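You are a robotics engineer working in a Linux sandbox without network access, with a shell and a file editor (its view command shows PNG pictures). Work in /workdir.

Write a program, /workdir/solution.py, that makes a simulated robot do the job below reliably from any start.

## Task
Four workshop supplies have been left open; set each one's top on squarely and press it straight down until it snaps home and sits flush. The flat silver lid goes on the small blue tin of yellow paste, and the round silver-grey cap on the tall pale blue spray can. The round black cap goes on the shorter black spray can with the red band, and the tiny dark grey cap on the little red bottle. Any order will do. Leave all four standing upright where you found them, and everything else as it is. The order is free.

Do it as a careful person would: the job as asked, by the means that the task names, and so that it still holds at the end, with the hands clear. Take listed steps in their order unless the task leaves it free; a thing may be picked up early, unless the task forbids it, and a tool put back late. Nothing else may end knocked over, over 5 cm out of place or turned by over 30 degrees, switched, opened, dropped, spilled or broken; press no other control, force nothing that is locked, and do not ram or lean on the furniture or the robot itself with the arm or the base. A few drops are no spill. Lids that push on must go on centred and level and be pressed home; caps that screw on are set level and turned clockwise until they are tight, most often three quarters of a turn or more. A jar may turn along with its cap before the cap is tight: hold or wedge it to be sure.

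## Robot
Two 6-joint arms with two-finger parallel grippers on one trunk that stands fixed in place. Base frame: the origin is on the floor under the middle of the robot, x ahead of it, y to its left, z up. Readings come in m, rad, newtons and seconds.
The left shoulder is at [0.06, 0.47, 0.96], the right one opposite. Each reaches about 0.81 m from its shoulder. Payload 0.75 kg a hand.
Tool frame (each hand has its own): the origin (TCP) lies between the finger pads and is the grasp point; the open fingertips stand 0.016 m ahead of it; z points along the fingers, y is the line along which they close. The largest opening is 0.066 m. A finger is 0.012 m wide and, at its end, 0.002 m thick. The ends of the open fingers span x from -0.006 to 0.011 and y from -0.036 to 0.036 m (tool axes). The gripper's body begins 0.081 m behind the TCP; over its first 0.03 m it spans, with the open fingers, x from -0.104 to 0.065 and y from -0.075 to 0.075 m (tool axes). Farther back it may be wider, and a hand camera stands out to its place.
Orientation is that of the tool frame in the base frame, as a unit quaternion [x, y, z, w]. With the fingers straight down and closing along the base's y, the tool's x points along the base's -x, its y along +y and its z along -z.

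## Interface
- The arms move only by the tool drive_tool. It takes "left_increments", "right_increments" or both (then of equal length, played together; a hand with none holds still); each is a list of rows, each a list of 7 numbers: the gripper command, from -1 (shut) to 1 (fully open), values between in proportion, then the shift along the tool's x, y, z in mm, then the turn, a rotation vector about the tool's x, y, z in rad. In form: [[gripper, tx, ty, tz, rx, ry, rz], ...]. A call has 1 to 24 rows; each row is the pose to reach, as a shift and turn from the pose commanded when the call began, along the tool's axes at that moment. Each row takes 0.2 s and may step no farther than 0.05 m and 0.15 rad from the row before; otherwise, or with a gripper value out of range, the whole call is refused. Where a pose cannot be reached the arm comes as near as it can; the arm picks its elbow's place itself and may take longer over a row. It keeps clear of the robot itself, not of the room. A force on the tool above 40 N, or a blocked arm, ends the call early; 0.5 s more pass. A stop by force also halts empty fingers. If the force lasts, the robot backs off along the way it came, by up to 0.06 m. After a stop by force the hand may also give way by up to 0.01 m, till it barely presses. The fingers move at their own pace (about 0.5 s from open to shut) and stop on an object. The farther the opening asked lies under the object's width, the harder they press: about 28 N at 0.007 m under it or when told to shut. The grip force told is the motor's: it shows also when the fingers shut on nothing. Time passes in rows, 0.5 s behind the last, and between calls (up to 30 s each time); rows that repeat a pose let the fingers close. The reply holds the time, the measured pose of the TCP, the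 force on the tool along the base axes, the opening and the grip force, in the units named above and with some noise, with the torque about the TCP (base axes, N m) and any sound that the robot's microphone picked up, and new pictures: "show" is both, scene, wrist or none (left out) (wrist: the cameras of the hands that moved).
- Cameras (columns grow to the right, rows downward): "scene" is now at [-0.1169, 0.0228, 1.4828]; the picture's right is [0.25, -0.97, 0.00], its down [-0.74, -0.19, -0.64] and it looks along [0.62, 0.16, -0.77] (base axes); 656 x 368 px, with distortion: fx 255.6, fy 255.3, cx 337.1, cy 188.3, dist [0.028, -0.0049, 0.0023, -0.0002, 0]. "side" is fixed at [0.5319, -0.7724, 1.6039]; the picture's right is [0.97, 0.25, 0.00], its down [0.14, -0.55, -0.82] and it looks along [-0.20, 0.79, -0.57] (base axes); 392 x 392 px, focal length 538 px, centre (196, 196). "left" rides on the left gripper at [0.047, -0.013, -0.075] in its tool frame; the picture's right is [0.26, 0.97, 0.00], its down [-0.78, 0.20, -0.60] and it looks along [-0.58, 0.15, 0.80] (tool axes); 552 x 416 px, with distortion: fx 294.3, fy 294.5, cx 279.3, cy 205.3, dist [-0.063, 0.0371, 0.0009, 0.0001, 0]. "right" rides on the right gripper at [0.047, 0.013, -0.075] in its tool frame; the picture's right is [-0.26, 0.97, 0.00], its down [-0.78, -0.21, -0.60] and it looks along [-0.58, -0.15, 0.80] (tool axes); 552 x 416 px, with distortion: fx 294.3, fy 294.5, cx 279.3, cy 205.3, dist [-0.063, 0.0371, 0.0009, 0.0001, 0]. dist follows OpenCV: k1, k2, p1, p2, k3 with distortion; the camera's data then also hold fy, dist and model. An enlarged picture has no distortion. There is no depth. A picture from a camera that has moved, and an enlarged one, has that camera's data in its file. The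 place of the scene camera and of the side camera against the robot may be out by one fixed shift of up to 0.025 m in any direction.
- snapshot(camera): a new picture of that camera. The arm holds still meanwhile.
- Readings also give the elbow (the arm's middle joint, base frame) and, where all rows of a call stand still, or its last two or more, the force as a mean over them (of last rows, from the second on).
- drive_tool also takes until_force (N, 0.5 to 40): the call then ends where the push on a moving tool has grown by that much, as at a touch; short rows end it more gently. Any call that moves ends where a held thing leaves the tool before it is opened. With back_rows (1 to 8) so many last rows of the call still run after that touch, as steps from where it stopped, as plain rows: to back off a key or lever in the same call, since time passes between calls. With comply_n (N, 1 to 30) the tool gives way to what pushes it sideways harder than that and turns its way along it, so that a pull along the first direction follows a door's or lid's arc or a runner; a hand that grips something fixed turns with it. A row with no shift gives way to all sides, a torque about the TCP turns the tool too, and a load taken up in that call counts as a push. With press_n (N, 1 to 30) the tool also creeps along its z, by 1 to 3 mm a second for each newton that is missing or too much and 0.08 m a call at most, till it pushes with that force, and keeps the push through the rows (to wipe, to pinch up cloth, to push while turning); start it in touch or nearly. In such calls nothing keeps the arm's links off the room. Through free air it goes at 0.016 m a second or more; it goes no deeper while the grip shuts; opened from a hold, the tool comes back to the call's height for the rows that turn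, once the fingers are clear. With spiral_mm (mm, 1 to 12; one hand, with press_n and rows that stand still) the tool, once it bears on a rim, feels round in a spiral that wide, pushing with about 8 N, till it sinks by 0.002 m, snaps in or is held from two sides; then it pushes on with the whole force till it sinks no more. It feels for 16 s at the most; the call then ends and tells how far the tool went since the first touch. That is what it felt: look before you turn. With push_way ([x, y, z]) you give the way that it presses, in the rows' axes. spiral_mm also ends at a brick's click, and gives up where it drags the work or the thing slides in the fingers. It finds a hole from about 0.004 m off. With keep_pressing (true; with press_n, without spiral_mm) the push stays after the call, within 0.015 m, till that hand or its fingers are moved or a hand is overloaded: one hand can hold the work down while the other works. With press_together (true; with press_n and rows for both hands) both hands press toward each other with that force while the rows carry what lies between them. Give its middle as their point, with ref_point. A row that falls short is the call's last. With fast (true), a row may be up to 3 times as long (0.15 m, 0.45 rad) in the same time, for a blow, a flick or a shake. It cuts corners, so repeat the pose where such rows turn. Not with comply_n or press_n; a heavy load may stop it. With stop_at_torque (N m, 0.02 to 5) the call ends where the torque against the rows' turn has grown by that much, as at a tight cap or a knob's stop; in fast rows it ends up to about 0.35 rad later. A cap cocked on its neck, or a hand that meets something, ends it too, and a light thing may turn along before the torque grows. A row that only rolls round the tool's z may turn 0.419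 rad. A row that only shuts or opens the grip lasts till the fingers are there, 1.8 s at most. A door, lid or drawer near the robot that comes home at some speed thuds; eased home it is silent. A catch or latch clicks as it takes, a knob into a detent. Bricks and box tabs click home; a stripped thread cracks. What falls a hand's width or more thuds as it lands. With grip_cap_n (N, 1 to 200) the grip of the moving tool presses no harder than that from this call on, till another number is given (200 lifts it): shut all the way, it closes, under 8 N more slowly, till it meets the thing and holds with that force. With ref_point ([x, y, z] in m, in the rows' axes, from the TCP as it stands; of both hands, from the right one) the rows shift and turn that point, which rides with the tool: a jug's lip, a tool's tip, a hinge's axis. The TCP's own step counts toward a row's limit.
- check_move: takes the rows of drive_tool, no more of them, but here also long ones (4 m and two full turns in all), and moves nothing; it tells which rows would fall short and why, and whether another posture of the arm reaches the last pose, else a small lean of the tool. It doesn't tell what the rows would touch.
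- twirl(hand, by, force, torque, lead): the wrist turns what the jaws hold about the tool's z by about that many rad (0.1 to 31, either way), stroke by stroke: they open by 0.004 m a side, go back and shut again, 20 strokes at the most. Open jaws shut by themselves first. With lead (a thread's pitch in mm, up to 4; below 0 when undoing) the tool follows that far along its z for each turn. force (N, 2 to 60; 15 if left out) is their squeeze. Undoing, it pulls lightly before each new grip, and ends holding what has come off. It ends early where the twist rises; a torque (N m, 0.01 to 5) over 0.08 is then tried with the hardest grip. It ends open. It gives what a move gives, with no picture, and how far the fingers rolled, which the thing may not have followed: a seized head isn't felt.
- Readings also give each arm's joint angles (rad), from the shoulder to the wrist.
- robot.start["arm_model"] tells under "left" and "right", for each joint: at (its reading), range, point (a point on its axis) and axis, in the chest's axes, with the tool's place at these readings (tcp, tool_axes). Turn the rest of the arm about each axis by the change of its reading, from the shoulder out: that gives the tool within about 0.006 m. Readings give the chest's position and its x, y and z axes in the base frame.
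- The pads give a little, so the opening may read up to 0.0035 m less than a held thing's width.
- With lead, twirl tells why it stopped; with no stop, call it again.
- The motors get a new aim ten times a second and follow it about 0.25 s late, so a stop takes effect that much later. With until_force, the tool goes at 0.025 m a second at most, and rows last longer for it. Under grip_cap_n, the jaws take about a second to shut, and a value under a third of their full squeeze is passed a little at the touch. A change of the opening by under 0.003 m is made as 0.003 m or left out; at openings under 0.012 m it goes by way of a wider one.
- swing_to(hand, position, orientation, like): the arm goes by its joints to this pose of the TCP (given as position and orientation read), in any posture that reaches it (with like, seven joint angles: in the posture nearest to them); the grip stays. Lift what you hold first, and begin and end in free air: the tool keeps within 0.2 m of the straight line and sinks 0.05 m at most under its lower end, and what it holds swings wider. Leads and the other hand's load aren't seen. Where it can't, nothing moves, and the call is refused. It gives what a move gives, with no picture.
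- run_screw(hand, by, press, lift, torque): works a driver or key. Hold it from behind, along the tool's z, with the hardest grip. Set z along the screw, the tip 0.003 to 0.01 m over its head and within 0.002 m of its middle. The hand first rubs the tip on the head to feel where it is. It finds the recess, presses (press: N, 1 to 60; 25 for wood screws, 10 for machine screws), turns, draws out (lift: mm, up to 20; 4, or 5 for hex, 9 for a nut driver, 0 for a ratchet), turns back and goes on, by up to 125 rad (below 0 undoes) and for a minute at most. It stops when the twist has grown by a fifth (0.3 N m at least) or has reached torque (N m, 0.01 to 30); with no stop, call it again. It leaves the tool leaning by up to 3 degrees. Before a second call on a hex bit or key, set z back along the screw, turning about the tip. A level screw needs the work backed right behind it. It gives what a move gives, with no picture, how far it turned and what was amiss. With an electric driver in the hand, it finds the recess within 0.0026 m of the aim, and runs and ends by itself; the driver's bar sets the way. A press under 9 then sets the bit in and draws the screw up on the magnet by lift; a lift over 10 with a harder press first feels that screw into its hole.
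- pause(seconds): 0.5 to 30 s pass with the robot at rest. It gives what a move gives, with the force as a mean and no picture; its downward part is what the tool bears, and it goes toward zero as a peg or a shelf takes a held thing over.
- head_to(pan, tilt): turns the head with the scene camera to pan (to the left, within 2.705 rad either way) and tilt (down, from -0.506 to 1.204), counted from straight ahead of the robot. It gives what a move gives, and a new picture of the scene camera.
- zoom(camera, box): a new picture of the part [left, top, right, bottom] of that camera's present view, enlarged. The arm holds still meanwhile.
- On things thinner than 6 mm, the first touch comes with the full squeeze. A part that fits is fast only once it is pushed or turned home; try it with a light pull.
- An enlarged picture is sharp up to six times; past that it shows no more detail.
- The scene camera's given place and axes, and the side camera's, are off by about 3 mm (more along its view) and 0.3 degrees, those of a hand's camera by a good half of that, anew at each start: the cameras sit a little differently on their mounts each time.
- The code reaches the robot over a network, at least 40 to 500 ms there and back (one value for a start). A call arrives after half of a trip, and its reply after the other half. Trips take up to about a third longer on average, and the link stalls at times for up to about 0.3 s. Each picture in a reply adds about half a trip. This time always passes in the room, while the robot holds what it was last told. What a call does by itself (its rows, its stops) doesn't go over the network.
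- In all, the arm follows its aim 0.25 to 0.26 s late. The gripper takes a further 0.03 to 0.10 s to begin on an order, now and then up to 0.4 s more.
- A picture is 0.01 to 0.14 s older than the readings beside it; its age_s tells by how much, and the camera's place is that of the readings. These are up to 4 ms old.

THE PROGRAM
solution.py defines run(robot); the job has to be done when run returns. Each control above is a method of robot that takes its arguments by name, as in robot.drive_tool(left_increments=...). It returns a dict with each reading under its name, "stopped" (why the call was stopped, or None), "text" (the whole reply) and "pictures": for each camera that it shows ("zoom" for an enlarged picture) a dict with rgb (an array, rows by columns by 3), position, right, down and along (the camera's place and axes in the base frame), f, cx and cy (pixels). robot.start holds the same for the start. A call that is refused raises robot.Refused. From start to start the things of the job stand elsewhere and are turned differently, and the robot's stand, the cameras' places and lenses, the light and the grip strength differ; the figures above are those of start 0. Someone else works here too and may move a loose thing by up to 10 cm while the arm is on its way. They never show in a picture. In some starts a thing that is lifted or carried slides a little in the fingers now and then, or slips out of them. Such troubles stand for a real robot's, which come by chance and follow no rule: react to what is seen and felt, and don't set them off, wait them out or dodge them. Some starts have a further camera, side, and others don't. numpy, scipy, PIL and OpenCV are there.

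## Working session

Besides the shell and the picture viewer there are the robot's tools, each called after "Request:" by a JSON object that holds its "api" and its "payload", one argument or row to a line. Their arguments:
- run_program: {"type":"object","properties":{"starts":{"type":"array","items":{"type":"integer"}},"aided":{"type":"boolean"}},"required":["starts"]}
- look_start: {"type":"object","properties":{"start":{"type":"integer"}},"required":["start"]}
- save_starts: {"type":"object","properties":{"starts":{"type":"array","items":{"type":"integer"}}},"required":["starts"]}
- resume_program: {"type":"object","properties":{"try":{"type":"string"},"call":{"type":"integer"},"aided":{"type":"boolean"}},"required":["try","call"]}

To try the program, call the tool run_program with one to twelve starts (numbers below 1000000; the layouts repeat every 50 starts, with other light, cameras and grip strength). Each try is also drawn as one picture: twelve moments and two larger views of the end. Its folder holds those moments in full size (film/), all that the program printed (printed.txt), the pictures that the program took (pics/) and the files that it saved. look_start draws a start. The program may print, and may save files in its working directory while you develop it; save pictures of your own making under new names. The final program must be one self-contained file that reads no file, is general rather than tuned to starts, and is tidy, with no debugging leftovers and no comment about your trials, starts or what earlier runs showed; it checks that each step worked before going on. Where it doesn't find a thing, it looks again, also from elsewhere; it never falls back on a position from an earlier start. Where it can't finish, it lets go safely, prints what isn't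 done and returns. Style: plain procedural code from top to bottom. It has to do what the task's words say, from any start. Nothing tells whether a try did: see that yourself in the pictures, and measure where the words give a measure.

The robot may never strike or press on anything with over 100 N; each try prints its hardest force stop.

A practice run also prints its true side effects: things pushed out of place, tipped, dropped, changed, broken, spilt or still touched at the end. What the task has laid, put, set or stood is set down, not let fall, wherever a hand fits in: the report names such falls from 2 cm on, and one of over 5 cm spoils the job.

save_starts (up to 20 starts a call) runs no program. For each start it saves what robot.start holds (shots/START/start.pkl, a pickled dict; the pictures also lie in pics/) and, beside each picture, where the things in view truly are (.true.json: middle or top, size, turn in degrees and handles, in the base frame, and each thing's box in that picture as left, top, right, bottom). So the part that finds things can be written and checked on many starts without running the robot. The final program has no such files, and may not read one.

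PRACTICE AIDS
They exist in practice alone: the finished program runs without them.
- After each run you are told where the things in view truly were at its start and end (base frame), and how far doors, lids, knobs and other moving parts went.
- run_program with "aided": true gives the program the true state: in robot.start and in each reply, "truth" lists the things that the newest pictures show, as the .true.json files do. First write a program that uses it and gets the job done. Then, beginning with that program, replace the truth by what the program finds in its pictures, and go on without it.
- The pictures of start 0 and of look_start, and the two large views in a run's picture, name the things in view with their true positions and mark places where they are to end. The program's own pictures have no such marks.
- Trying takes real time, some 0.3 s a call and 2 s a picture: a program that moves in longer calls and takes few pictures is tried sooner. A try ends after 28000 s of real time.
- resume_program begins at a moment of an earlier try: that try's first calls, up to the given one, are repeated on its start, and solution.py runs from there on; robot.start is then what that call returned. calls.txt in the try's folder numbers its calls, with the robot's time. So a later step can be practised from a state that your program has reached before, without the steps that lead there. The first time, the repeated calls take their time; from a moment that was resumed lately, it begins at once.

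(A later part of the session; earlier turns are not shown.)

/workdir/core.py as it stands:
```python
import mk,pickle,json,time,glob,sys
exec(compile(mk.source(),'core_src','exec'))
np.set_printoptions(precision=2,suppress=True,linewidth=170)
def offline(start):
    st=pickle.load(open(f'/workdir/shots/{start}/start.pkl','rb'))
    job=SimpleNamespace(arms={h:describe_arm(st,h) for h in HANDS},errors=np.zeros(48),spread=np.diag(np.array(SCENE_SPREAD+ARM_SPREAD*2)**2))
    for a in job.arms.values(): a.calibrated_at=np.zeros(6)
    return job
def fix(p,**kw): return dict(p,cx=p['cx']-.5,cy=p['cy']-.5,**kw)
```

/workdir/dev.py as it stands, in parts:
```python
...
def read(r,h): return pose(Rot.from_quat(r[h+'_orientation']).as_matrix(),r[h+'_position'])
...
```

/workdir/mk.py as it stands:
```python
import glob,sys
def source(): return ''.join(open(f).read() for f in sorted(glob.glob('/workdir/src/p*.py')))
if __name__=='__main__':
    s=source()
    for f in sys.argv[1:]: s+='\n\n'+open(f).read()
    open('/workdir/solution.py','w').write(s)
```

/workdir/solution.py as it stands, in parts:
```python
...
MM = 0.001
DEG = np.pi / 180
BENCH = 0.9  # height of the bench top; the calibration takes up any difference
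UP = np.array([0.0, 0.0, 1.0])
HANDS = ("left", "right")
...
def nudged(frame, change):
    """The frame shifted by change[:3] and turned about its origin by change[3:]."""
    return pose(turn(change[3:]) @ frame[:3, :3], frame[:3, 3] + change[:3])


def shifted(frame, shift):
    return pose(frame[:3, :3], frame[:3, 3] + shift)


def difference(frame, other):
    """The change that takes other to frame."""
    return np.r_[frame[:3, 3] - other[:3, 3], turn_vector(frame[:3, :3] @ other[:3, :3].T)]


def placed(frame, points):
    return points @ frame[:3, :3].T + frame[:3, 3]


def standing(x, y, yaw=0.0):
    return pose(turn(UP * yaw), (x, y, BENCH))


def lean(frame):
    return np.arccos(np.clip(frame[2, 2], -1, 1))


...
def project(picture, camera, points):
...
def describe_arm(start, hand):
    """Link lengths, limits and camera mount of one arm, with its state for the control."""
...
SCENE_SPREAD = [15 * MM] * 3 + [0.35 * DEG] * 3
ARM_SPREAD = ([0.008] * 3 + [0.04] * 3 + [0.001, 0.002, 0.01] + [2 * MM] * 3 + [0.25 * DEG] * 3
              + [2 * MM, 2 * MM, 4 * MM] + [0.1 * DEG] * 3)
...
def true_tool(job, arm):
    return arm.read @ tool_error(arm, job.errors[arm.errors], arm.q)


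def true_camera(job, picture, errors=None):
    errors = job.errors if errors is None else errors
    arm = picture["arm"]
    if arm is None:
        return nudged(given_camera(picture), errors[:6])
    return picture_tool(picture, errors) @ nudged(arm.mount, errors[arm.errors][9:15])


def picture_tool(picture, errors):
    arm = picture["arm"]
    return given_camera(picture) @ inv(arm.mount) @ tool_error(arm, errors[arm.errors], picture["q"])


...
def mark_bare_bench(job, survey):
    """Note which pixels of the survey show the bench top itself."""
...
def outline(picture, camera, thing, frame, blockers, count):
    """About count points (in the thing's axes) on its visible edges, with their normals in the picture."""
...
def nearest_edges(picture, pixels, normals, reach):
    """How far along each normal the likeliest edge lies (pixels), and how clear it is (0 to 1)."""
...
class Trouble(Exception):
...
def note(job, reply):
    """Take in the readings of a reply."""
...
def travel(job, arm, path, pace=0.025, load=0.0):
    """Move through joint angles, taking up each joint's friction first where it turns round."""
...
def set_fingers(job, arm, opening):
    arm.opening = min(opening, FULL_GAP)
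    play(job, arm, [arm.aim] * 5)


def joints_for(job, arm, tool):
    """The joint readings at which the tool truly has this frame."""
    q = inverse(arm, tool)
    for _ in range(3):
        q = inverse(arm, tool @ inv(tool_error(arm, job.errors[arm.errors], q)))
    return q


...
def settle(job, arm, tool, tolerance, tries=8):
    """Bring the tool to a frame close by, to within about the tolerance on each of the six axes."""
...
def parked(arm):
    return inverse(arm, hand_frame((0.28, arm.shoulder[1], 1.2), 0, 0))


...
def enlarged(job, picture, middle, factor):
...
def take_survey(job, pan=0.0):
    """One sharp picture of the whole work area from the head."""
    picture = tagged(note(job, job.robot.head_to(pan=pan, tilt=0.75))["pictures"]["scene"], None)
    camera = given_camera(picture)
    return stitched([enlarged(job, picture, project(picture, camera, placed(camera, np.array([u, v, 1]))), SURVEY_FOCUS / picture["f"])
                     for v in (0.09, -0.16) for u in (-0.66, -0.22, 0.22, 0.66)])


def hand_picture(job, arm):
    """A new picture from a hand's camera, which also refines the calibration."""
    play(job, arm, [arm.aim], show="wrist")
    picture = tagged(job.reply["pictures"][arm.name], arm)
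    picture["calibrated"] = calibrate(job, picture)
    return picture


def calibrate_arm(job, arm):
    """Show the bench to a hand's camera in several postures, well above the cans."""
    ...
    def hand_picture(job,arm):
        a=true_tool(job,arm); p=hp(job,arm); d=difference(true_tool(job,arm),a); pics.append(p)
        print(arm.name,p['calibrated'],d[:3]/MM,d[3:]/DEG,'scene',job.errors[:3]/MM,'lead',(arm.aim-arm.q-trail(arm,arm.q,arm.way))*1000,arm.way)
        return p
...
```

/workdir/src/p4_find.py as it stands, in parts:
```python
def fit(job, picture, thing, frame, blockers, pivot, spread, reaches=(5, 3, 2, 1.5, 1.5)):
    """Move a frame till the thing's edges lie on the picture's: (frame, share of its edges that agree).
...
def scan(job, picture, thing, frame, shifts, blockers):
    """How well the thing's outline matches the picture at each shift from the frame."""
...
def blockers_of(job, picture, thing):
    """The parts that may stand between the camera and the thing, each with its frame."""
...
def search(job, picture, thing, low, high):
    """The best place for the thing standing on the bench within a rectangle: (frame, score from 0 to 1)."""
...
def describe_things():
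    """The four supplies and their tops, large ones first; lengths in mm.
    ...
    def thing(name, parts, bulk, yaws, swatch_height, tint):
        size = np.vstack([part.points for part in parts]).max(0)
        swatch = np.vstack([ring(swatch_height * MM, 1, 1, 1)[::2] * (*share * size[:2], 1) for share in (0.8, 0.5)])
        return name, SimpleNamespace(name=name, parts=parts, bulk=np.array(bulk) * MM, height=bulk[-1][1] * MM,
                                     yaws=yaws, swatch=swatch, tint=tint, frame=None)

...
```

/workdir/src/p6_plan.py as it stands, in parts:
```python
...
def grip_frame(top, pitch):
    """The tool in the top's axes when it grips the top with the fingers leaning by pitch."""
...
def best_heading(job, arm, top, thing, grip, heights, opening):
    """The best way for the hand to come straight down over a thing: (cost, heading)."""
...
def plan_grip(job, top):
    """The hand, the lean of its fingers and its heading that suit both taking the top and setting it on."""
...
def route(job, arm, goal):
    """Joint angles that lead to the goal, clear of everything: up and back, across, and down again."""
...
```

```bash
cd /workdir && cat src/p5_motion.py src/p6_plan.py; cat viz.py truth.py t18.py
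```

```text
# ---------------------------------------------------------------- moving the arms

FULL_GAP = 0.066
TRAIL = np.array([0.002, 0.0, 0.005, 0.0025, 0.003, 0.0015])  # rad by which friction holds each joint back
SHOULDER_TRAIL = 0.0055  # the same for a rising shoulder, for each N m that it bears
REVERSING_COST = np.array([2.0, 4.0, 2.0, 1.0, 1.0, 1.0])


class Trouble(Exception):
    """A step did not work."""


def note(job, reply):
    """Take in the readings of a reply."""
    for arm in job.arms.values():
        arm.read = pose(Rotation.from_quat(reply[arm.name + "_orientation"]).as_matrix(), reply[arm.name + "_position"])
        arm.q = inverse(arm, arm.read)
        arm.gap = reply[arm.name + "_finger_gap"]
        arm.force = np.array(reply.get(arm.name + "_mean force", reply[arm.name + "_force"]))
    job.reply = reply
    return reply


def trail(arm, q, way):
    """How far the command lies from joints that last moved the given way."""
    lead = TRAIL * way
    lead[1] = SHOULDER_TRAIL * weight_torques(arm, q)[0] * (way[1] - 1) / 2
    return lead


def play(job, arm, aims, **options):
    """Send commanded joint angles as rows; raises Trouble where the robot stops them."""
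    for first in range(0, len(aims), 24):
        back, rows = inv(forward(arm, arm.aim)), []
        for arm.aim in aims[first:first + 24]:
            step = back @ forward(arm, arm.aim)
            rows.append([2 * arm.opening / FULL_GAP - 1, *(step[:3, 3] / MM).tolist(), *turn_vector(step[:3, :3]).tolist()])
        reply = note(job, job.robot.drive_tool(**{arm.name + "_increments": rows}, **options))
        if reply["stopped"]:
            arm.way = np.zeros(6)
            arm.aim = arm.q + trail(arm, arm.q, arm.way)
            raise Trouble("the %s arm was stopped: %s" % (arm.name, reply["stopped"]))


def spaced(arm, first, last, pace):
    """Rows from one command to another, none longer than pace (m) or turning too fast."""
    _, _, axes, tips = links(arm, np.linspace(first, last, 21))
    turns = norm(turn_vector(axes[1:] @ np.swapaxes(axes[:-1], 1, 2)), axis=1)
    count = 20 * max(norm(np.diff(tips, axis=0), axis=1).max() / pace, turns.max() / 0.1)
    return list(np.linspace(first, last, int(max(count, np.abs(last - first).max() / 0.15)) + 2)[1:])


def travel(job, arm, path, pace=0.025, load=0.0):
    """Move through joint angles, taking up each joint's friction first where it turns round."""
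    aims, q = [arm.aim], arm.q
    for goal in path:
        way = np.where(np.abs(goal - q) > 1e-6, np.sign(goal - q), arm.way)
        if np.any(way != arm.way):
            aims += spaced(arm, aims[-1], aims[-1] + trail(arm, q, way) - trail(arm, q, arm.way), 0.04)
        aims += spaced(arm, aims[-1], aims[-1] + goal - q + trail(arm, goal, way) - trail(arm, q, way) + load, pace)
        q, arm.way = goal, way
    play(job, arm, aims[1:] + aims[-1:])


def set_fingers(job, arm, opening):
    arm.opening = min(opening, FULL_GAP)
    play(job, arm, [arm.aim] * 5)


def joints_for(job, arm, tool):
    """The joint readings at which the tool truly has this frame."""
    q = inverse(arm, tool)
    for _ in range(3):
        q = inverse(arm, tool @ inv(tool_error(arm, job.errors[arm.errors], q)))
    return q


def correction(job, arm, tool, tolerance):
    """The joint changes worth making toward a tool frame; friction makes small ones unsure, so few are used."""
    goal = joints_for(job, arm, tool)
    weighted = jacobian(arm, goal) / tolerance[:, None]
    miss, best, least = weighted @ (goal - arm.q), None, np.inf
    for used in itertools.product((False, True), repeat=6):
        used, change = np.array(used), np.zeros(6)
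        change[used] = np.linalg.lstsq(weighted[:, used], miss, rcond=None)[0]
        cost = (np.sum((weighted @ change - miss) ** 2) + np.sum((change - goal + arm.q) ** 2) / 0.03 ** 2
                + np.where(change * arm.way < 0, REVERSING_COST, 0.5) @ used)
        if cost < least:
            best, least = change, cost
    return best


def settle(job, arm, tool, tolerance, tries=8):
    """Bring the tool to a frame close by, to within about the tolerance on each of the six axes."""
    for _ in range(tries):
        change = correction(job, arm, tool, tolerance)
        if not change.any():
            break
        travel(job, arm, [arm.q + change], 0.006)


def hand_frame(place, heading, pitch, roll=0.0):
    """A tool frame whose fingers lean from straight down by pitch toward heading, with the camera behind."""
    return pose(turn(UP * heading) @ turn((0, np.pi - pitch, 0)) @ turn((roll, 0, 0)), place)


def parked(arm):
    return inverse(arm, hand_frame((0.28, arm.shoulder[1], 1.2), 0, 0))


# ---------------------------------------------------------------- taking pictures

def tagged(picture, arm):
    """The picture with its centre counted from the middle of the first pixel, and the state of its arm."""
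    state = dict(q=arm.q, gap=arm.gap) if arm else {}
    return dict(picture, cx=picture["cx"] - 0.5, cy=picture["cy"] - 0.5, arm=arm, **state)


def enlarged(job, picture, middle, factor):
    size = np.array(picture["rgb"].shape[1::-1])
    half = size / factor / 2
    middle = np.clip(middle, half, size - half)
    box = np.round(np.r_[middle - half, middle + half]).astype(int).tolist()
    camera = picture["arm"].name if picture["arm"] else "scene"
    return tagged(job.robot.zoom(camera=camera, box=box)["pictures"]["zoom"], picture["arm"])


def take_survey(job, pan=0.0):
    """One sharp picture of the whole work area from the head."""
    picture = tagged(note(job, job.robot.head_to(pan=pan, tilt=0.75))["pictures"]["scene"], None)
    camera = given_camera(picture)
    return stitched([enlarged(job, picture, project(picture, camera, placed(camera, np.array([u, v, 1]))), SURVEY_FOCUS / picture["f"])
                     for v in (0.09, -0.16) for u in (-0.66, -0.22, 0.22, 0.66)])


def hand_picture(job, arm):
    """A new picture from a hand's camera, which also refines the calibration."""
    play(job, arm, [arm.aim], show="wrist")
    picture = tagged(job.reply["pictures"][arm.name], arm)
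    picture["calibrated"] = calibrate(job, picture)
    return picture


def calibrate_arm(job, arm):
    """Show the bench to a hand's camera in several postures, well above the cans."""
    side, good = np.sign(arm.shoulder[1]), 0
    for x, y, z, heading, pitch, roll in ((0.40, 0.36, 1.17, -0.9, -0.1, 0.0), (0.48, 0.42, 1.17, -0.1, 0.1, 0.4),
                                          (0.32, 0.38, 1.16, -0.2, -0.1, -0.4), (0.46, 0.30, 1.18, -1.5, 0.6, 0.0),
                                          (0.36, 0.10, 1.18, -0.3, 0.5, 0.0)):
        travel(job, arm, [inverse(arm, hand_frame((x, side * y, z), side * heading, pitch, side * roll))])
        good += hand_picture(job, arm)["calibrated"]
    travel(job, arm, [parked(arm)])
    return good


# ---------------------------------------------------------------- planning

def block(xs, ys, zs):
    """Points on the faces of a box given in mm, at most 14 mm apart."""
    steps = [np.linspace(low, high, int((high - low) / 14) + 2) for low, high in (xs, ys, zs)]
    points = np.stack(np.meshgrid(*steps), -1).reshape(-1, 3)
    return points[np.any((points == points.min(0)) | (points == points.max(0)), 1)] * MM


FINGER_POINTS = np.vstack([block((3 - half, 3 + half), (0, thick), (z, z))
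                           for z, half, thick in ((15.5, 5.3, 2), (4, 8, 8), (-10, 12, 13), (-25, 16, 17),
                                                  (-40, 21, 21), (-57, 28, 25))])
PALM_POINTS = np.vstack([block((-30, 25), (-75, 75), (-100, -78)), block((40, 65), (-25, 25), (-100, -80)),
                         block((-40, 20), (-30, 30), (-145, -100)), block((-115, -60), (-22, 22), (-140, -95))])
PAD = block((-2, 8.5), (0, 0), (15.5, 15.5))
PAD = np.vstack([(PAD - (3.2 * MM, 0, 0)) * (1 + back / 20, 1, 1) + np.array([3.2, 0, -back]) * MM for back in range(26)])


def clearance(job, arm, q, opening, beside=()):
    """How far the arm and what it holds stay from the bench and the things, for each row of joint angles.

    The fingers and what they hold may touch the things beside them, and the bench."""
    elbow, wrist, axes, tip = links(arm, q)
    fingers = np.vstack([(FINGER_POINTS + (0, opening / 2, 0)) * (1, side, 1) for side in (-1, 1)])
    if arm.held:
        fingers = np.vstack([fingers, placed(arm.held.in_hand, arm.held.parts[0].points[::3])])
    points = np.vstack([fingers, PALM_POINTS]) @ np.swapaxes(axes, 1, 2) + tip[:, None]
    limbs = [wrist + share * (elbow - wrist) for share in np.linspace(0, 1, 9)] + [wrist + 0.04 * axes[..., 2]]
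    points = np.concatenate([points, np.stack(limbs, 1)], 1)
    thickness = np.r_[np.zeros(points.shape[1] - len(limbs)), np.full(len(limbs), 0.04)]
    least = points[..., 2] - BENCH - thickness
    if beside:
        least[:, :len(fingers)] = 1
    for thing in job.things.values():
        if thing.frame is not None and thing is not arm.held:
            away = norm(points[..., :2] - thing.frame[:2, 3], axis=-1)
            for radius, height in thing.bulk:
                gap = np.hypot(np.maximum(away - radius, 0), np.maximum(points[..., 2] - thing.frame[2, 3] - height, 0)) - thickness
                first = len(fingers) if any(thing is other for other in beside) else 0
                least[:, first:] = np.minimum(least[:, first:], gap[:, first:])
    return least.min(1)


def awkwardness(arm, q):
    """A cost for postures near the end of the arm's reach, a straight wrist or a joint's limit."""
    margin = np.minimum(q - arm.limits[:, 0], arm.limits[:, 1] - q).min(-1)
    elbow, wrist = q[..., 2] - arm.bend, q[..., 4]
    cost = (12 * np.maximum(0.7 - elbow, 0) ** 2 + 8 * np.maximum(0.55 - wrist, 0) ** 2
            + 10 * np.maximum(0.3 - margin, 0) ** 2 + 0.1 * q[..., 3] ** 2)
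    return np.where((elbow < 0.15) | (wrist < 0.2) | (margin < 0.07), np.inf, cost)


def grip_frame(top, pitch):
    """The tool in the top's axes when it grips the top with the fingers leaning by pitch."""
    axes = hand_frame((0, 0, 0), 0, pitch)
    pad = placed(axes, PAD)
    rise = top.tip_height - pad[:, 2].min()
    touching = pad[pad[:, 2] + rise < top.grip_height, 0]
    return shifted(axes, (-(touching.min() + touching.max()) / 2, 0, rise))


def headings(thing, top):
    """The ways in which a top's own x axis may point when it stands on or over the thing."""
    yaw = np.arctan2(thing.frame[1, 0], thing.frame[0, 0])
    return np.arange(48) * np.pi / 24 if top.yaws == 1 else np.array([yaw, yaw + np.pi])


def best_heading(job, arm, top, thing, grip, heights, opening):
    """The best way for the hand to come straight down over a thing: (cost, heading)."""
    ways = headings(thing, top)
    frames = np.array([[shifted(standing(*thing.frame[:2, 3], way), UP * height) @ grip for height in heights] for way in ways])
    q = inverse(arm, frames)
    costs = awkwardness(arm, q).max(1) + np.abs(q[:, 0, 3] - q[:, -1, 3])
    possible = np.isfinite(costs)
    if possible.any():
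        room = clearance(job, arm, q[possible].reshape(-1, 6), opening, (thing, top)).reshape(-1, len(heights)).min(1)
        costs[possible] += np.where(room < 3 * MM, np.inf, np.maximum(25 * MM - room, 0) ** 2 / (10 * MM) ** 2)
    return costs.min(), ways[costs.argmin()]


def plan_grip(job, top):
    """The hand, the lean of its fingers and its heading that suit both taking the top and setting it on."""
    base, plans = top.base, []
    for arm, pitch in itertools.product(job.arms.values(), np.arange(0, 68, 3) * DEG):
        grip = grip_frame(top, pitch)
        setting, _ = best_heading(job, arm, top, base, grip, (top.seat, base.height + 8 * MM), top.width + 8 * MM)
        if np.isfinite(setting):
            taking, heading = best_heading(job, arm, top, top, grip, (0, top.height + 5 * MM), top.opening)
            plans.append((setting + 0.6 * taking + 2 * (pitch - top.pitch) ** 2, arm, pitch, heading))
    cost, arm, pitch, heading = min(plans, key=lambda plan: plan[0], default=(np.inf, None, 0, 0))
    job.dbg = cost
    if not np.isfinite(cost):
        raise Trouble("no hand can reach both the %s and the %s" % (top.name, base.name))
    return arm, pitch, heading


def within_reach(arm, frames):
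    q = inverse(arm, frames)
    q[..., 2] = np.maximum(q[..., 2], arm.bend + 0.3)
    q[..., 4] = np.clip(q[..., 4], 0.25, arm.limits[4, 1] - 0.1)
    return q


def route(job, arm, goal):
    """Joint angles that lead to the goal, clear of everything: up and back, across, and down again."""
    def detours(q):
        frame, back = forward(arm, q), -about_z(q[0])[:, 0]
        vias = within_reach(arm, np.array([shifted(frame, UP * up + back * inward) for up in (0.03, 0.07, 0.12, 0.18, 0.25)
                                           for inward in (0, 0.04, 0.1)]))
        vias[:, [3, 5]] = np.where(np.abs(vias[:, [3, 5]] - q[[3, 5]]) < 2, vias[:, [3, 5]], q[[3, 5]])
        return [(via, crowding(q, via, 1)) for via in [q, *np.clip(vias, *(arm.limits + (0.07, -0.07)).T)]]

    def crowding(first, last, easing):
        """By how much the leg comes too near to something; with easing, room has to grow from its first end on."""
        q = np.linspace(first, last, int(np.abs(last - first).max() / 0.04) + 2)
        room, tips = clearance(job, arm, q, arm.opening), links(arm, q)[3]
        wanted = np.minimum(room[0] + 0.25 * norm(tips - tips[0], axis=1), 35 * MM) if easing else 35 * MM
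        return max(np.max(wanted - room), 0)

    def length(first, last):
        return norm(np.diff(links(arm, np.linspace(first, last, 5))[3], axis=0), axis=1).sum()

    options = sorted(((length(arm.q, first) + length(first, last) + length(last, goal) + 40 * max(rising, sinking), first, last)
                      for first, rising in detours(arm.q) for last, sinking in detours(goal)), key=lambda option: option[0])
    best, least = None, np.inf
    for cost, first, last in options:
        if cost < least:
            cost += 40 * crowding(first, last, 0)
            if cost < least:
                best, least = [first, last, goal], cost
    job.dbg = least
    return best
def crop_draw(job,p,items,half=70,k=3,bl=None,centre=None):
    cam=true_camera(job,p); th,f=items[0]
    c=project(p,cam,placed(f,np.array([0,0,th.height/2]))) if centre is None else centre
    M=np.array([[k,0,k*(half-c[0])],[0,k,k*(half*.75-c[1])]],float)
    im=cv2.warpAffine(p['rgb'][:,:,::-1],M,(int(2*half*k),int(1.5*half*k)),flags=cv2.INTER_CUBIC); im=(255*(im/255.)**.75).astype(np.uint8)
    for th,f in items:
        pts,n=outline(p,cam,th,f,blockers_of(job,p,th) if bl is None else bl,160); px=project(p,cam,placed(f,pts))
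        if not len(px): continue
        d,cl=nearest_edges(p,px,n,1.5)
        for (u,v),g in zip(px@M[:,:2].T+M[:,2],cl*np.exp(-.5*(d/1.2)**2)): cv2.circle(im,(int(u*16),int(v*16)),16,(0,int(255*g),int(255*(1-g))),-1,cv2.LINE_AA,4)
    return im
def grid(ims,cols,out='/workdir/v/a.png'):
    ims=list(ims)
    while len(ims)%cols: ims.append(ims[0]*0)
    cv2.imwrite(out,np.vstack([np.hstack(ims[r*cols:r*cols+cols]) for r in range(len(ims)//cols)]))
import json,numpy as np
NAMES={'flux tin':'tin','zinc spray can':'blue can','glue activator can':'black can','threadlock bottle':'bottle','zinc spray can cap':'silver cap','glue activator can cap':'black cap','flux tin lid':'lid','threadlock cap':'tiny cap'}
def truth(s):
    th={}
    for c in ['scene','side','left','right']:
        try: j=json.load(open(f'/workdir/shots/{s%50}/pics/000_{c}.true.json'))
        except: continue
        for t in j['things']:
            if t['name'] in NAMES: th[NAMES[t['name']]]=np.r_[t['centre'][:2],t['yaw']]
    row={'lid':0,'silver cap':.12,'black cap':.24,'tiny cap':.35}
    if s%50==3: th['lid']=np.array([.45,-.259,-90])
    k=[n for n in row if n in th][0]
    for n in row: th.setdefault(n,th[k]+[0,row[n]-row[k],0])
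    return th
from core import *
from truth import truth
for s in range(30):
    job=offline(s); job.things=describe_things(); tr=truth(s); o='%2d'%s; t=time.time()
    for n,th in job.things.items(): th.frame=standing(*tr[n][:2],tr[n][2]*DEG)
    for n in ('silver cap','black cap','tiny cap','lid'):
        top=job.things[n]
        try:
            arm,pitch,head=plan_grip(job,top); o+=' | %s p%2.0f h%4.0f c%4.1f'%(arm.name[0],pitch/DEG,(head/DEG+180)%360-180,job.dbg)
        except Trouble: o+=' |         NONE     '
        top.frame=shifted(top.base.frame,UP*top.seat)
    print(o,'%.1f'%(time.time()-t))
```

View /workdir/start0/pics/000_scene.png

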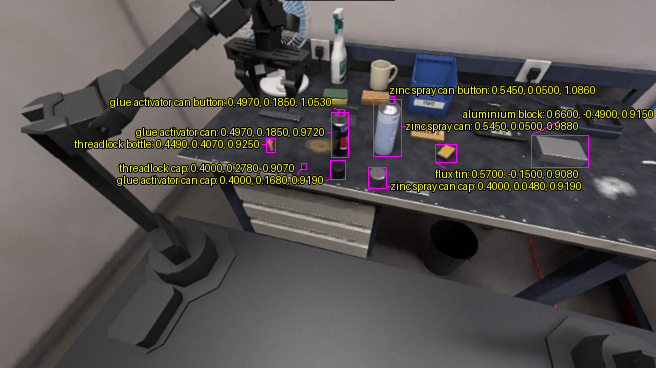

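```bash
cd /workdir && python t18.py; cat t16.py; ls runs | tail -30; cat shots/0/pics/000_scene.true.json | head -c 2500
```

```text
 0 | l p51 h  30 c 0.3 | l p30 h -45 c 0.0 | l p15 h-180 c 0.0 | r p30 h  90 c 0.7 1.7
 1 | l p48 h  15 c 0.3 | l p45 h  38 c 0.2 | l p15 h -22 c 0.0 | r p12 h  90 c 0.1 1.3
 2 | l p39 h  52 c 0.1 | l p27 h -22 c 0.0 | l p48 h 105 c 2.5 | r p30 h  90 c 0.7 1.5
 3 | r p48 h 112 c 0.3 | l p42 h -38 c 0.2 | l p24 h  30 c 0.1 | r p24 h -90 c 0.4 1.3
 4 | r p57 h -22 c 0.7 | l p51 h-128 c 0.3 | l p15 h -38 c 0.0 | r p 9 h -90 c 0.1 1.3
 5 | r p45 h  52 c 0.2 | l p30 h 112 c 0.0 | l p15 h -22 c 0.0 |         NONE      1.8
 6 | l p48 h  30 c 0.2 | l p27 h -45 c 0.0 | l p15 h-142 c 0.1 | r p 0 h  90 c 0.0 1.9
 7 | r p45 h -30 c 0.2 |         NONE      | l p30 h -45 c 0.1 | r p 9 h -90 c 0.5 0.9
 8 | l p54 h  45 c 0.6 | l p36 h-165 c 0.0 | l p15 h -15 c 0.0 | r p12 h  90 c 0.1 1.6
 9 | r p30 h  52 c 0.0 | l p33 h  22 c 0.0 | l p18 h -22 c 0.0 |         NONE      1.9
10 | l p45 h   8 c 0.2 | l p30 h 105 c 0.0 | l p15 h -68 c 0.0 | l p18 h -90 c 0.2 2.0
11 | l p57 h   0 c 1.6 | l p39 h  38 c 0.1 | l p15 h -45 c 0.0 | r p48 h  90 c 2.1 1.4
12 | r p45 h -30 c 0.2 | l p39 h-128 c 0.1 | l p15 h -45 c 0.0 | r p 0 h  90 c 0.0 1.4
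13 | r p57 h -22 c 0.9 | l p45 h  38 c 0.2 | l p15 h -38 c 0.0 | r p 0 h  90 c 0.0 1.3
14 | r p57 h -15 c 0.8 | l p51 h-128 c 0.4 | l p15 h -38 c 0.0 | r p24 h  90 c 0.4 1.3
15 | l p57 h  30 c 1.2 | l p30 h  60 c 0.0 | l p33 h -75 c 0.3 | r p 0 h  90 c 0.0 1.7
16 | l p51 h  38 c 0.4 | l p30 h  98 c 0.0 | l p15 h  15 c 0.0 | r p 6 h  90 c 0.0 1.9
17 | r p60 h -22 c 2.3 | l p45 h  30 c 0.2 | l p15 h -38 c 0.0 | r p45 h  90 c 1.9 1.1
18 | l p57 h  38 c 1.2 | l p39 h  60 c 0.1 | l p30 h-172 c 0.2 | r p21 h  90 c 0.8 1.0
19 | r p54 h -22 c 0.4 | l p45 h  38 c 0.2 | l p27 h -38 c 0.1 | r p 6 h -90 c 0.0 1.4
20 |         NONE      | l p54 h  38 c 0.6 | l p15 h-180 c 0.0 | r p48 h  90 c 2.1 1.1
21 | l p33 h -45 c 0.0 | l p30 h -38 c 0.0 | l p15 h -22 c 0.0 | r p21 h  90 c 0.3 1.8
22 | r p60 h -22 c 2.5 | l p39 h  38 c 0.1 | l p15 h -38 c 0.0 | r p48 h  90 c 4.7 1.3
23 | r p30 h  45 c 0.0 |         NONE      | l p15 h -53 c 0.0 | r p 0 h  90 c 0.0 1.6
24 | r p63 h   0 c 4.8 | l p48 h  38 c 0.3 | l p39 h  68 c 0.4 | r p12 h  90 c 0.1 0.7
25 | l p63 h  15 c 4.1 | l p39 h-128 c 0.1 | l p15 h -30 c 0.0 | r p12 h  90 c 0.1 1.4
26 | r p48 h -30 c 0.3 | l p33 h -45 c 0.0 | l p15 h -38 c 0.0 | r p18 h -90 c 0.2 1.6
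27 | l p57 h   0 c 0.8 | l p36 h -45 c 0.0 | l p18 h -38 c 0.0 | r p15 h -90 c 0.2 1.2
28 | r p57 h -22 c 1.1 | l p36 h   8 c 0.4 | l p27 h -90 c 0.4 | r p12 h -90 c 2.2 1.3
29 | r p45 h 135 c 0.2 | l p36 h -30 c 0.1 | l p24 h -82 c 0.1 | r p12 h  90 c 0.4 1.5
from core import *
from truth import truth
for d in sorted(glob.glob('runs/01[12]_*'))[int(sys.argv[1])::2]:
    job,pics=pickle.load(open(d+'/job.pkl','rb')); job.things=describe_things(); tr=truth(int(d.split('start')[1])); o=d[9:].ljust(8); t=time.time()
    for n,th in job.things.items():
        f,s=search(job,job.survey,th,(.3,-.6),(.8,.6)); th.frame=f
        other=[x for x in job.dbg if norm(x[2]-f[:2,3]*1000)>8]
        o+=' | %s %.2f/%.2f%s'%(n[:7],s,max([x[1] for x in other],default=0),' BAD' if norm(f[:2,3]-tr[n][:2])>.01 else '')
    print(o,'%.0fs'%(time.time()-t))
003_start0
004_start0
005_start0
006_start0
006_start6
007_start3
008_start3
009_start3
010_start6
011_start0
011_start1
012_start10
012_start18
012_start19
012_start2
012_start23
012_start28
012_start3
012_start5
012_start7
012_start9
{"time_s": 0.0, "things": [{"name": "flux tin", "centre": [0.57, -0.15, 0.908], "size": [0.064, 0.04, 0.017], "yaw": -27.0, "tilt": 0, "foot_top_z": [0.9, 0.917], "box": [435, 144, 456, 162]}, {"name": "zinc spray can", "centre": [0.545, 0.05, 0.988], "size": [0.064, 0.064, 0.177], "yaw": -21.0, "tilt": 0, "foot_top_z": [0.9, 1.077], "box": [373, 99, 401, 156]}, {"name": "glue activator can", "centre": [0.497, 0.185, 0.972], "size": [0.05, 0.05, 0.144], "yaw": -1.0, "tilt": 0, "foot_top_z": [0.9, 1.044], "box": [331, 112, 348, 157]}, {"name": "threadlock bottle", "centre": [0.449, 0.407, 0.925], "size": [0.022, 0.016, 0.05], "yaw": -53.0, "tilt": 0, "foot_top_z": [0.9, 0.95], "box": [266, 138, 275, 152]}, {"name":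 "glue activator can button", "centre": [0.497, 0.185, 1.053], "handles": [[0.497, 0.185, 1.059]], "moves": "slides", "axis": [0.0, 0.0, -1.0], "now": -0.0, "shut_open": [0.0, 0.003], "box": [338, 109, 344, 115]}, {"name": "threadlock cap", "centre": [0.4, 0.278, 0.907], "size": [0.016, 0.016, 0.014], "yaw": -90.0, "tilt": 0, "foot_top_z": [0.9, 0.914], "box": [301, 163, 306, 169]}, {"name": "glue activator can cap", "centre": [0.4, 0.168, 0.919], "size": [0.046, 0.046, 0.038], "yaw": -90.0, "tilt": 0, "foot_top_z": [0.9, 0.938], "box": [330, 160, 345, 179]}, {"name": "zinc spray can button", "centre": [0.545, 0.05, 1.086], "handles": [[0.545, 0.05, 1.092]], "moves": "slides", "axis": [0.0, 0.0, -1.0], "now": -0.0, "shut_open": [0.0, 0.003], "box": [389, 96, 394, 103]}, {"name": "zinc spray can cap", "centre": [0.4, 0.048, 0.919], "size": [0.05, 0.05, 0.038], "yaw": -90.0, "tilt": 0, "foot_top_z": [0.9, 0.938], "box": [368, 167, 386, 188]}, {"name": "aluminium block", "centre": [0.66, -0.49, 0.915], "size": [0.12, 0.09, 0.03], "yaw": -90.0, "tilt": 0, "foot_top_z": [0.9, 0.93], "box": [531, 135, 588, 167]}]}
```

```bash
cd /workdir && sed -i '/job.dbg/d' src/p4_find.py && cat > src/p7_hand.py <<'EOF'


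# ---------------------------------------------------------------- close work

HELD_SPREAD = np.array([3 * MM, 1 * MM, 3 * MM, 1.5 * DEG, 4 * DEG, 1.5 * DEG])
CLOSE_SPREAD = np.array([5 * MM, 5 * MM, 1.5 * MM, 0.3 * DEG, 0.3 * DEG, 5 * DEG])
ROUGH = np.array([1.5 * MM] * 3 + [1 * DEG] * 3)
FINE = np.array([0.3 * MM, 0.3 * MM, 0.5 * MM, 0.5 * DEG, 0.5 * DEG, 0.5 * DEG])


def corners(thing):
    return placed(thing.frame, np.vstack([part.points for part in thing.parts]))


def close_up(job, picture, points):
    """The part of a hand's picture that shows the points, enlarged where that pays."""
    pixels = np.clip(project(picture, true_camera(job, picture), points), 0, picture["rgb"].shape[1::-1])
    low, high = pixels.min(0), pixels.max(0)
    factor = min(np.min(picture["rgb"].shape[1::-1] / (high - low + 30)), 3)
    return enlarged(job, picture, (low + high) / 2, factor) if factor > 1.3 else picture


def locate(job, picture, thing, reach):
    """Refine the place of a standing thing, which may be off by reach; returns the share of edges that agree."""
    blockers, frame = blockers_of(job, picture, thing), thing.frame
    if reach:
        steps = np.arange(-reach, reach, 1 * MM)
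        shifts = np.stack(np.meshgrid(steps, steps, 0), -1).reshape(-1, 3)
        frame = shifted(frame, shifts[scan(job, picture, thing, frame, shifts, blockers).argmax()])
    upright = standing(*frame[:2, 3], np.arctan2(frame[1, 0], frame[0, 0]))
    thing.frame, support = fit(job, picture, thing, upright, blockers, upright, CLOSE_SPREAD)
    return support


def locate_held(job, picture, top):
    """Refine how the top sits in the fingers; returns the share of edges that agree."""
    tool = picture_tool(picture, job.errors)
    top.frame, support = fit(job, picture, top, tool @ top.in_hand, blockers_of(job, picture, top), tool, HELD_SPREAD)
    top.in_hand = inv(tool) @ top.frame
    return support


def go(job, arm, tool):
    travel(job, arm, route(job, arm, joints_for(job, arm, tool)))


def slide(job, arm, tool, pace=0.008):
    """Move the tool along a straight line to a frame."""
    here = true_tool(job, arm)
    change = difference(tool, here)
    shares = np.linspace(0, 1, int(norm(change[:3]) / 0.015) + 2)[1:]
    travel(job, arm, [joints_for(job, arm, nudged(here, change * share)) for share in shares], pace)
EOF
cat > dev_log.py <<'EOF'
import pickle, time
np.set_printoptions(precision=1,suppress=True,linewidth=200)
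LOG=open('log.txt','w')
def log(*a): LOG.write(' '.join(('%.2f'%x if isinstance(x,float) else str(x)) for x in a)+'\n'); LOG.flush()
NAMES={'flux tin':'tin','zinc spray can':'blue can','glue activator can':'black can','threadlock bottle':'bottle','zinc spray can cap':'silver cap','glue activator can cap':'black cap','flux tin lid':'lid','threadlock cap':'tiny cap'}
def true_things(reply):
    t=reply.get('truth') or []
    if isinstance(t,dict): t=t.get('things',t)
    return {NAMES.get(x['name'],x['name']):x for x in t}
def tru(job,*names):
    t=true_things(job.reply)
    return ' '.join('%s:%s t%s y%s'%(n[:9],(np.array(t[n]['centre'])*1000).round().astype(int),t[n].get('tilt'),t[n].get('yaw')) for n in names if n in t)
def mmdeg(d): return np.r_[d[:3]/MM,d[3:]/DEG]
NPIC=[0]
def draw(job,p,things,tag=''):
    cam=true_camera(job,p); im=np.ascontiguousarray(p['rgb'][:,:,::-1]); im=(255*(im/255.)**.75).astype(np.uint8)
    for th in things:
        pts,n=outline(p,cam,th,th.frame,blockers_of(job,p,th),160); px=project(p,cam,placed(th.frame,pts))
        if not len(px): continue
        d,cl=nearest_edges(p,px,n,1.5)
        for (u,v),g in zip(px,cl*np.exp(-.5*(d/1.2)**2)): cv2.circle(im,(int(u*16),int(v*16)),16,(0,int(255*g),int(255*(1-g))),-1,cv2.LINE_AA,4)
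    NPIC[0]+=1; cv2.putText(im,'%d %s'%(NPIC[0],tag),(4,16),0,.5,(0,255,255),1); cv2.imwrite('d%03d.jpg'%NPIC[0],im)
    q={k:v for k,v in p.items() if k not in('edges','tints','arm')}; q['arm']=p['arm'].name if p['arm'] else None
    pickle.dump(dict(picture=q,errors=job.errors,frames={n:t.frame for n,t in job.things.items()},names=[t.name for t in things],truth=true_things(job.reply),tag=tag,in_hand={n:getattr(t,'in_hand',None) for n,t in job.things.items()}),open('d%03d.pkl'%NPIC[0],'wb'))
    return NPIC[0]
EOF
cat > probe2.py <<'EOF'
def run(robot):
    job=SimpleNamespace(robot=robot,arms={h:describe_arm(robot.start,h) for h in HANDS},errors=np.zeros(48),spread=np.diag(np.array(SCENE_SPREAD+ARM_SPREAD*2)**2),things=describe_things())
    note(job,robot.start)
    for arm in job.arms.values(): arm.aim=arm.q
    for arm in job.arms.values(): travel(job,arm,[parked(arm)])
    job.survey=take_survey(job); mark_bare_bench(job,job.survey)
    for arm in job.arms.values(): log('cal',calibrate_arm(job,arm))
    for n,th in job.things.items():
        th.frame,s=search(job,job.survey,th,(.3,-.6),(.8,.6)); log(n,th.frame[:2,3]/MM,s)
    for name in ('black cap',):
        top=job.things[name]; base=top.base
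        arm,pitch,heading=plan_grip(job,top); grip=grip_frame(top,pitch); log('==',name,arm.name,pitch/DEG,heading/DEG)
        def over(h): return shifted(standing(*top.frame[:2,3],heading),UP*h)@grip
        arm.opening=top.opening
        go(job,arm,over(top.height+10*MM))
        for h,reach in ((top.height+10*MM,12*MM),(top.height-top.tip_height+4*MM,0),(0,0)):
            if not reach: slide(job,arm,over(h)); settle(job,arm,over(h),ROUGH/2)
            p=hand_picture(job,arm); f0=top.frame
            if reach: log(' coarse',locate(job,p,top,reach))
            z=close_up(job,p,corners(top)); s=locate(job,z,top,0)
            log(' look',draw(job,z,[top]),p['calibrated'],s,mmdeg(difference(top.frame,f0)),top.frame[:3,3]/MM,'off',mmdeg(difference(true_tool(job,arm),over(h))),tru(job,name))
        set_fingers(job,arm,0); log(' gap',arm.gap/MM,job.reply['text'])
        top.in_hand=inv(true_tool(job,arm))@top.frame; arm.held=top
        def held(tag):
            p=hand_picture(job,arm); f0=top.in_hand; top.frame=true_tool(job,arm)@f0; z=close_up(job,p,corners(top)); s=locate_held(job,z,top)
            log(' held',tag,draw(job,z,[top]),p['calibrated'],s,mmdeg(difference(top.in_hand,f0)),top.frame[:3,3]/MM,'lean',lean(top.frame)/DEG,'gap',arm.gap/MM,tru(job,name))
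        held('closed')
        slide(job,arm,shifted(true_tool(job,arm),UP*.03)); held('lifted')
        cost,way=best_heading(job,arm,top,base,inv(top.in_hand),(top.seat,base.height+8*MM),top.width+8*MM); log(' set',cost,way/DEG)
        def seat(h): return shifted(standing(*base.frame[:2,3],way),UP*h)
        go(job,arm,seat(base.height+10*MM)@inv(top.in_hand))
        def both(tag,reach=0):
            p=hand_picture(job,arm); f0=top.in_hand; b0=base.frame; top.frame=true_tool(job,arm)@f0
            if reach: log(' coarse',locate(job,p,base,reach))
            c=corners(base); z=close_up(job,p,np.vstack([corners(top),c[c[:,2]>BENCH+top.seat-.04]])); s=locate_held(job,z,top); s2=locate(job,z,base,0)
            rel=inv(base.frame)@top.frame; rel=np.r_[(top.frame[:3,3]-placed(base.frame,UP*rel[2,3]))[:2]/MM,rel[2,3]/MM,(top.frame[:2,2]-base.frame[:2,2])/DEG]
            log(' both',tag,draw(job,z,[top,base]),int(p['calibrated']),s,s2,'slip',mmdeg(difference(top.in_hand,f0)),'base',mmdeg(difference(base.frame,b0)),'REL',rel,'read',arm.read[:3,3]/MM,'F',arm.force,tru(job,name,base.name))
        both('hover',12*MM)
        for h in (base.height+6*MM,top.seat+14*MM,top.seat+8*MM):
            slide(job,arm,seat(h)@inv(top.in_hand)); settle(job,arm,seat(h)@inv(top.in_hand),FINE); both('h%.0f'%(h/MM))
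        for k in range(9):
            here=true_tool(job,arm); slide(job,arm,shifted(here,-UP*2*MM)); log('   ',[l for l in job.reply['text'].split('\n') if 'sound' in l.lower() or 'click' in l.lower()]); both('down')
        load=np.array([0,.008,0,0,0,0])
        for k in range(8):
            travel(job,arm,[arm.q],load=load); log('   ',[l for l in job.reply['text'].split('\n') if 'sound' in l.lower() or 'click' in l.lower()]); both('load')
        log(job.reply['text'],list(job.reply))
        travel(job,arm,[arm.q],load=-8*load); both('unload')
        set_fingers(job,arm,top.opening); both('open'); arm.held=None
        slide(job,arm,shifted(true_tool(job,arm),UP*.04))
        hand_picture(job,arm); log(tru(job,name,base.name))
EOF
python mk.py dev_log.py probe2.py && python -m py_compile solution.py
```

```text
(no output)
```

Request:
{"api": "run_program", "payload": {
  "starts": [0],
  "aided": true
}}

```text
start 0: the program crashed; ended at 145 s after 72 calls; force stops 1, the hardest at 40 N; side effects: activator spray/cap is still touched; picture: runs/013_start0/film.png
truly, at the start (base frame, m): flux tin middle [0.57, -0.15, 0.908], turned -27.0 degrees; zinc spray can middle [0.545, 0.05, 0.988], turned -21.0 degrees; glue activator can middle [0.497, 0.185, 0.972], turned -1.0 degrees; threadlock bottle middle [0.449, 0.407, 0.925], turned -53.0 degrees; glue activator can button middle [0.497, 0.185, 1.053], slid to -0.0 (shut 0.0, open 0.003); threadlock cap middle [0.4, 0.278, 0.907], turned -90.0 degrees; glue activator can cap middle [0.4, 0.168, 0.919], turned -90.0 degrees; zinc spray can button middle [0.545, 0.05, 1.086], slid to -0.0 (shut 0.0, open 0.003); zinc spray can cap middle [0.4, 0.048, 0.919], turned -90.0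 degrees; aluminium block middle [0.66, -0.49, 0.915], turned -90.0 degrees
truly, at the end (base frame, m): flux tin middle [0.57, -0.15, 0.908], turned -27.0 degrees; zinc spray can middle [0.545, 0.05, 0.988], turned -21.0 degrees; glue activator can middle [0.498, 0.185, 0.972], turned -1.0 degrees; threadlock bottle middle [0.449, 0.407, 0.925], turned -53.0 degrees; glue activator can cap middle [0.486, 0.175, 1.072], turned -75.0 degrees; glue activator can button middle [0.498, 0.185, 1.052], slid to 0.0011 (shut 0.0, open 0.003); zinc spray can button middle [0.545, 0.05, 1.086], slid to -0.0 (shut 0.0, open 0.003); threadlock cap middle [0.4, 0.278, 0.907], turned -90.0 degrees; zinc spray can cap middle [0.4, 0.048, 0.919], turned -90.0 degrees; steel bracket middle [0.68, 0.218, 0.917], turned -90.0 degrees; flux tin lid middle [0.4, -0.072, 0.902], turned -90.0 degrees; guide rail middle [0.63, 0.45, 0.907], turned -90.0 degrees; plywood sign middle [0.67, -0.09, 0.904], turned -90.0 degrees; sponge middle [0.8, 0.28, 0.916]; sanding block middle [0.83, 0.12, 0.915], turned -85.0 degrees; top side bench drawer middle [0.602, 0.296, 0.721], slid to -0.0 (shut 0.0, open 0.42)
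truly, parts that move: glue activator can button slides from 0 (shut) to 3 (open) mm: -0 at the start, -0 to 3 on the way, 1.1 at the end; zinc spray can button slides from 0 (shut) to 3 (open) mm: -0 at the start, -0 to -0 on the way, -0 at the end; desk fan vanes turns from 0 (shut) to 180 (open) degrees: 0 at the start, 0 to 0 on the way, 0 at the end; desk fan speed dial turns from 0 (shut) to 120 (open) degrees: 0 at the start, 0 to 0 on the way, 0 at the end; kitchen scale tare button slides from 0 (shut) to 2 (open) mm: -0 at the start, -0 to -0 on the way, -0 at the end; top side bench drawer slides from 0 (shut) to 420 (open) mm: -0 at the start, -0 to -0 on the way, -0 at the end; middle side bench drawer slides from 0 (shut) to 420 (open) mm: 0 at the start, 0 to 0 on the way, 0 at the end
Traceback (most recent call last):
  File "solution.py", line 995, in run
    slide(job,arm,seat(h)@inv(top.in_hand)); settle(job,arm,seat(h)@inv(top.in_hand),FINE); both('h%.0f'%(h/MM))
                                             ~~~~~~^^^^^^^^^^^^^^^^^^^^^^^^^^^^^^^^^^^^^^^
  File "solution.py", line 686, in settle
    travel(job, arm, [arm.q + change], 0.006)
    ~~~~~~^^^^^^^^^^^^^^^^^^^^^^^^^^^^^^^^^^^
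  File "solution.py", line 649, in travel
    play(job, arm, aims[1:] + aims[-1:])
    ~~~~^^^^^^^^^^^^^^^^^^^^^^^^^^^^^^^^
  File "solution.py", line 629, in play
    raise Trouble("the %s arm was stopped: %s" % (arm.name, reply["stopped"]))
<run_path>.Trouble: the left arm was stopped: stopped in row 2 (left hand): the force on the tool passed its limit at 40 N (the readings are from after the stop); the commanded pose is now the measured one
```

```bash
cd /workdir && cat runs/013_start0/log.txt; ls runs/013_start0; cat > dm.py <<'EOF'
import sys,glob,cv2,numpy as np
# dm.py rundir cols scale ids...
d=sorted(glob.glob('/workdir/runs/'+sys.argv[1]+'*'))[0]; cols=int(sys.argv[2]); sc=float(sys.argv[3])
ids=[int(x) for x in sys.argv[4:]]
fs=[d+'/d%03d.jpg'%i for i in ids] or sorted(glob.glob(d+'/d*.jpg'))
ims=[cv2.resize(cv2.imread(f),(int(552*sc),int(416*sc)),interpolation=cv2.INTER_AREA) for f in fs]
while len(ims)%cols: ims.append(ims[0]*0)
cv2.imwrite('/workdir/v/a.png',np.vstack([np.hstack(ims[r*cols:r*cols+cols]) for r in range(len(ims)//cols)]))
EOF
python dm.py 013 3 0.9
```

```text
cal 5
cal 5
blue can [541.4  50.5] 0.69
black can [491.9 185.9] 0.58
tin [ 564.5 -150.3] 0.97
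bottle [443.5 408.6] 0.80
silver cap [394.   48.4] 0.77
black cap [393.7 168.6] 0.84
lid [393.4 -71.7] 0.97
tiny cap [393.9 278.9] 0.90
== black cap left 30.00 315.00
 coarse 0.71
 look 1 True 0.76 [-0.7  0.6  0.8  0.   0.   1.9] [392.9 169.2 900.9] off [-4.2 -4.2  1.6  0.1 -0.3 -0.6] black cap:[400 168 919] t0 y-90.0
 look 2 True 0.79 [ 0.1  0.1 -0.2  0.  -0.  -0.6] [393.  169.3 900.7] off [ 1.5 -0.7  0.3  0.   0.5 -0.1] black cap:[400 168 919] t0 y-90.0
 look 3 False 0.81 [ 0.  -0.3 -0.5 -0.  -0.   2.1] [393.  169.  900.2] off [-0.   0.9 -0.7  0.  -0.1 -0. ] black cap:[400 168 919] t0 y-90.0
 gap 41.30 time_s: 115.7
left_position: [0.4011, 0.1664, 0.9369]
left_orientation: [0.333, 0.901, -0.118, 0.252]
left_force: [1.3, 0.9, 3.4]
left_mean force: [0.76, -0.36, 4.91]
left_ft_torque: [-0.17, -0.03, 0.03]
left_finger_gap: 0.0413
left_finger_force: 26.5
left_joint angles: [0.709, 0.098, 0.0, 1.984, 0.093, 0.497, -0.07]
left_elbow: [0.1271, 0.4121, 1.253]
right_position: [0.2774, -0.4693, 1.2]
right_orientation: [0.004, 1.0, 0.008, 0.003]
right_force: [3.1, 0.5, 2.4]
right_mean force: [2.55, 0.17, 0.93]
right_ft_torque: [-0.04, -0.02, -0.04]
right_finger_gap: 0.0659
right_finger_force: 0.0
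right_joint angles: [-0.012, -0.361, 0.0, 1.452, 0.019, 2.042, 0.002]
right_elbow: [0.0098, -0.4689, 1.262]
left joints allow a turn about the tool's z of: [2.967, -3.142]
chest position: [0.0001, 0.0, 0.9601]
chest axes: [[1.0, 0.0, 0.0], [0.0, 1.0, 0.0], [0.0, 0.0, 1.0]]
head pan, tilt: [0.0, 0.75]
 held closed 4 False 0.48 [ 0.3  0.  -0.9  0.3 -0.3 -0.1] [392.3 169.5 900.6] lean 0.36 gap 41.30 black cap:[401 169 919] t1 y-90.0
 held lifted 5 True 0.45 [-0.5 -0.   0.6  0.6 -0.  -0.3] [391.2 169.5 928.4] lean 1.04 gap 41.30 black cap:[399 170 947] t1 y-89.0
 set 0.00 15.00
 coarse 0.10
 both hover 6 1 0.67 0.11 slip [ 0.9  1.5 -1.  -0.2  0.7  0.2] base [-12.3 -10.    0.   -0.   -0.    0. ] REL [ 10.4   9.7 171.8   0.5  -0.3] read [ 496.2  181.3 1107.5] F [-12.1   7.5  -5.6] black cap:[ 497  184 1090] t0 y-79.0 black can:[497 185 972] t0 y-1.0
 both h165 7 1 0.69 0.09 slip [-0.4  0.3  0.5 -0.2 -0.3  0.1] base [ 1.   0.4  0.1  0.   0.  -0.1] REL [ -0.6  -0.1 164.8  -0.9  -0.2] read [ 485.1  171.5 1100.8] F [ 18.4 -11.6   8.2] black cap:[ 486  175 1084] t1 y-78.0 black can:[497 185 972] t0 y-1.0
calls.txt
d001.jpg
d001.pkl
d002.jpg
d002.pkl
d003.jpg
d003.pkl
d004.jpg
d004.pkl
d005.jpg
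d005.pkl
d006.jpg
d006.pkl
d007.jpg
d007.pkl
film
film.png
log.txt
pics
printed.txt
solution.py
```

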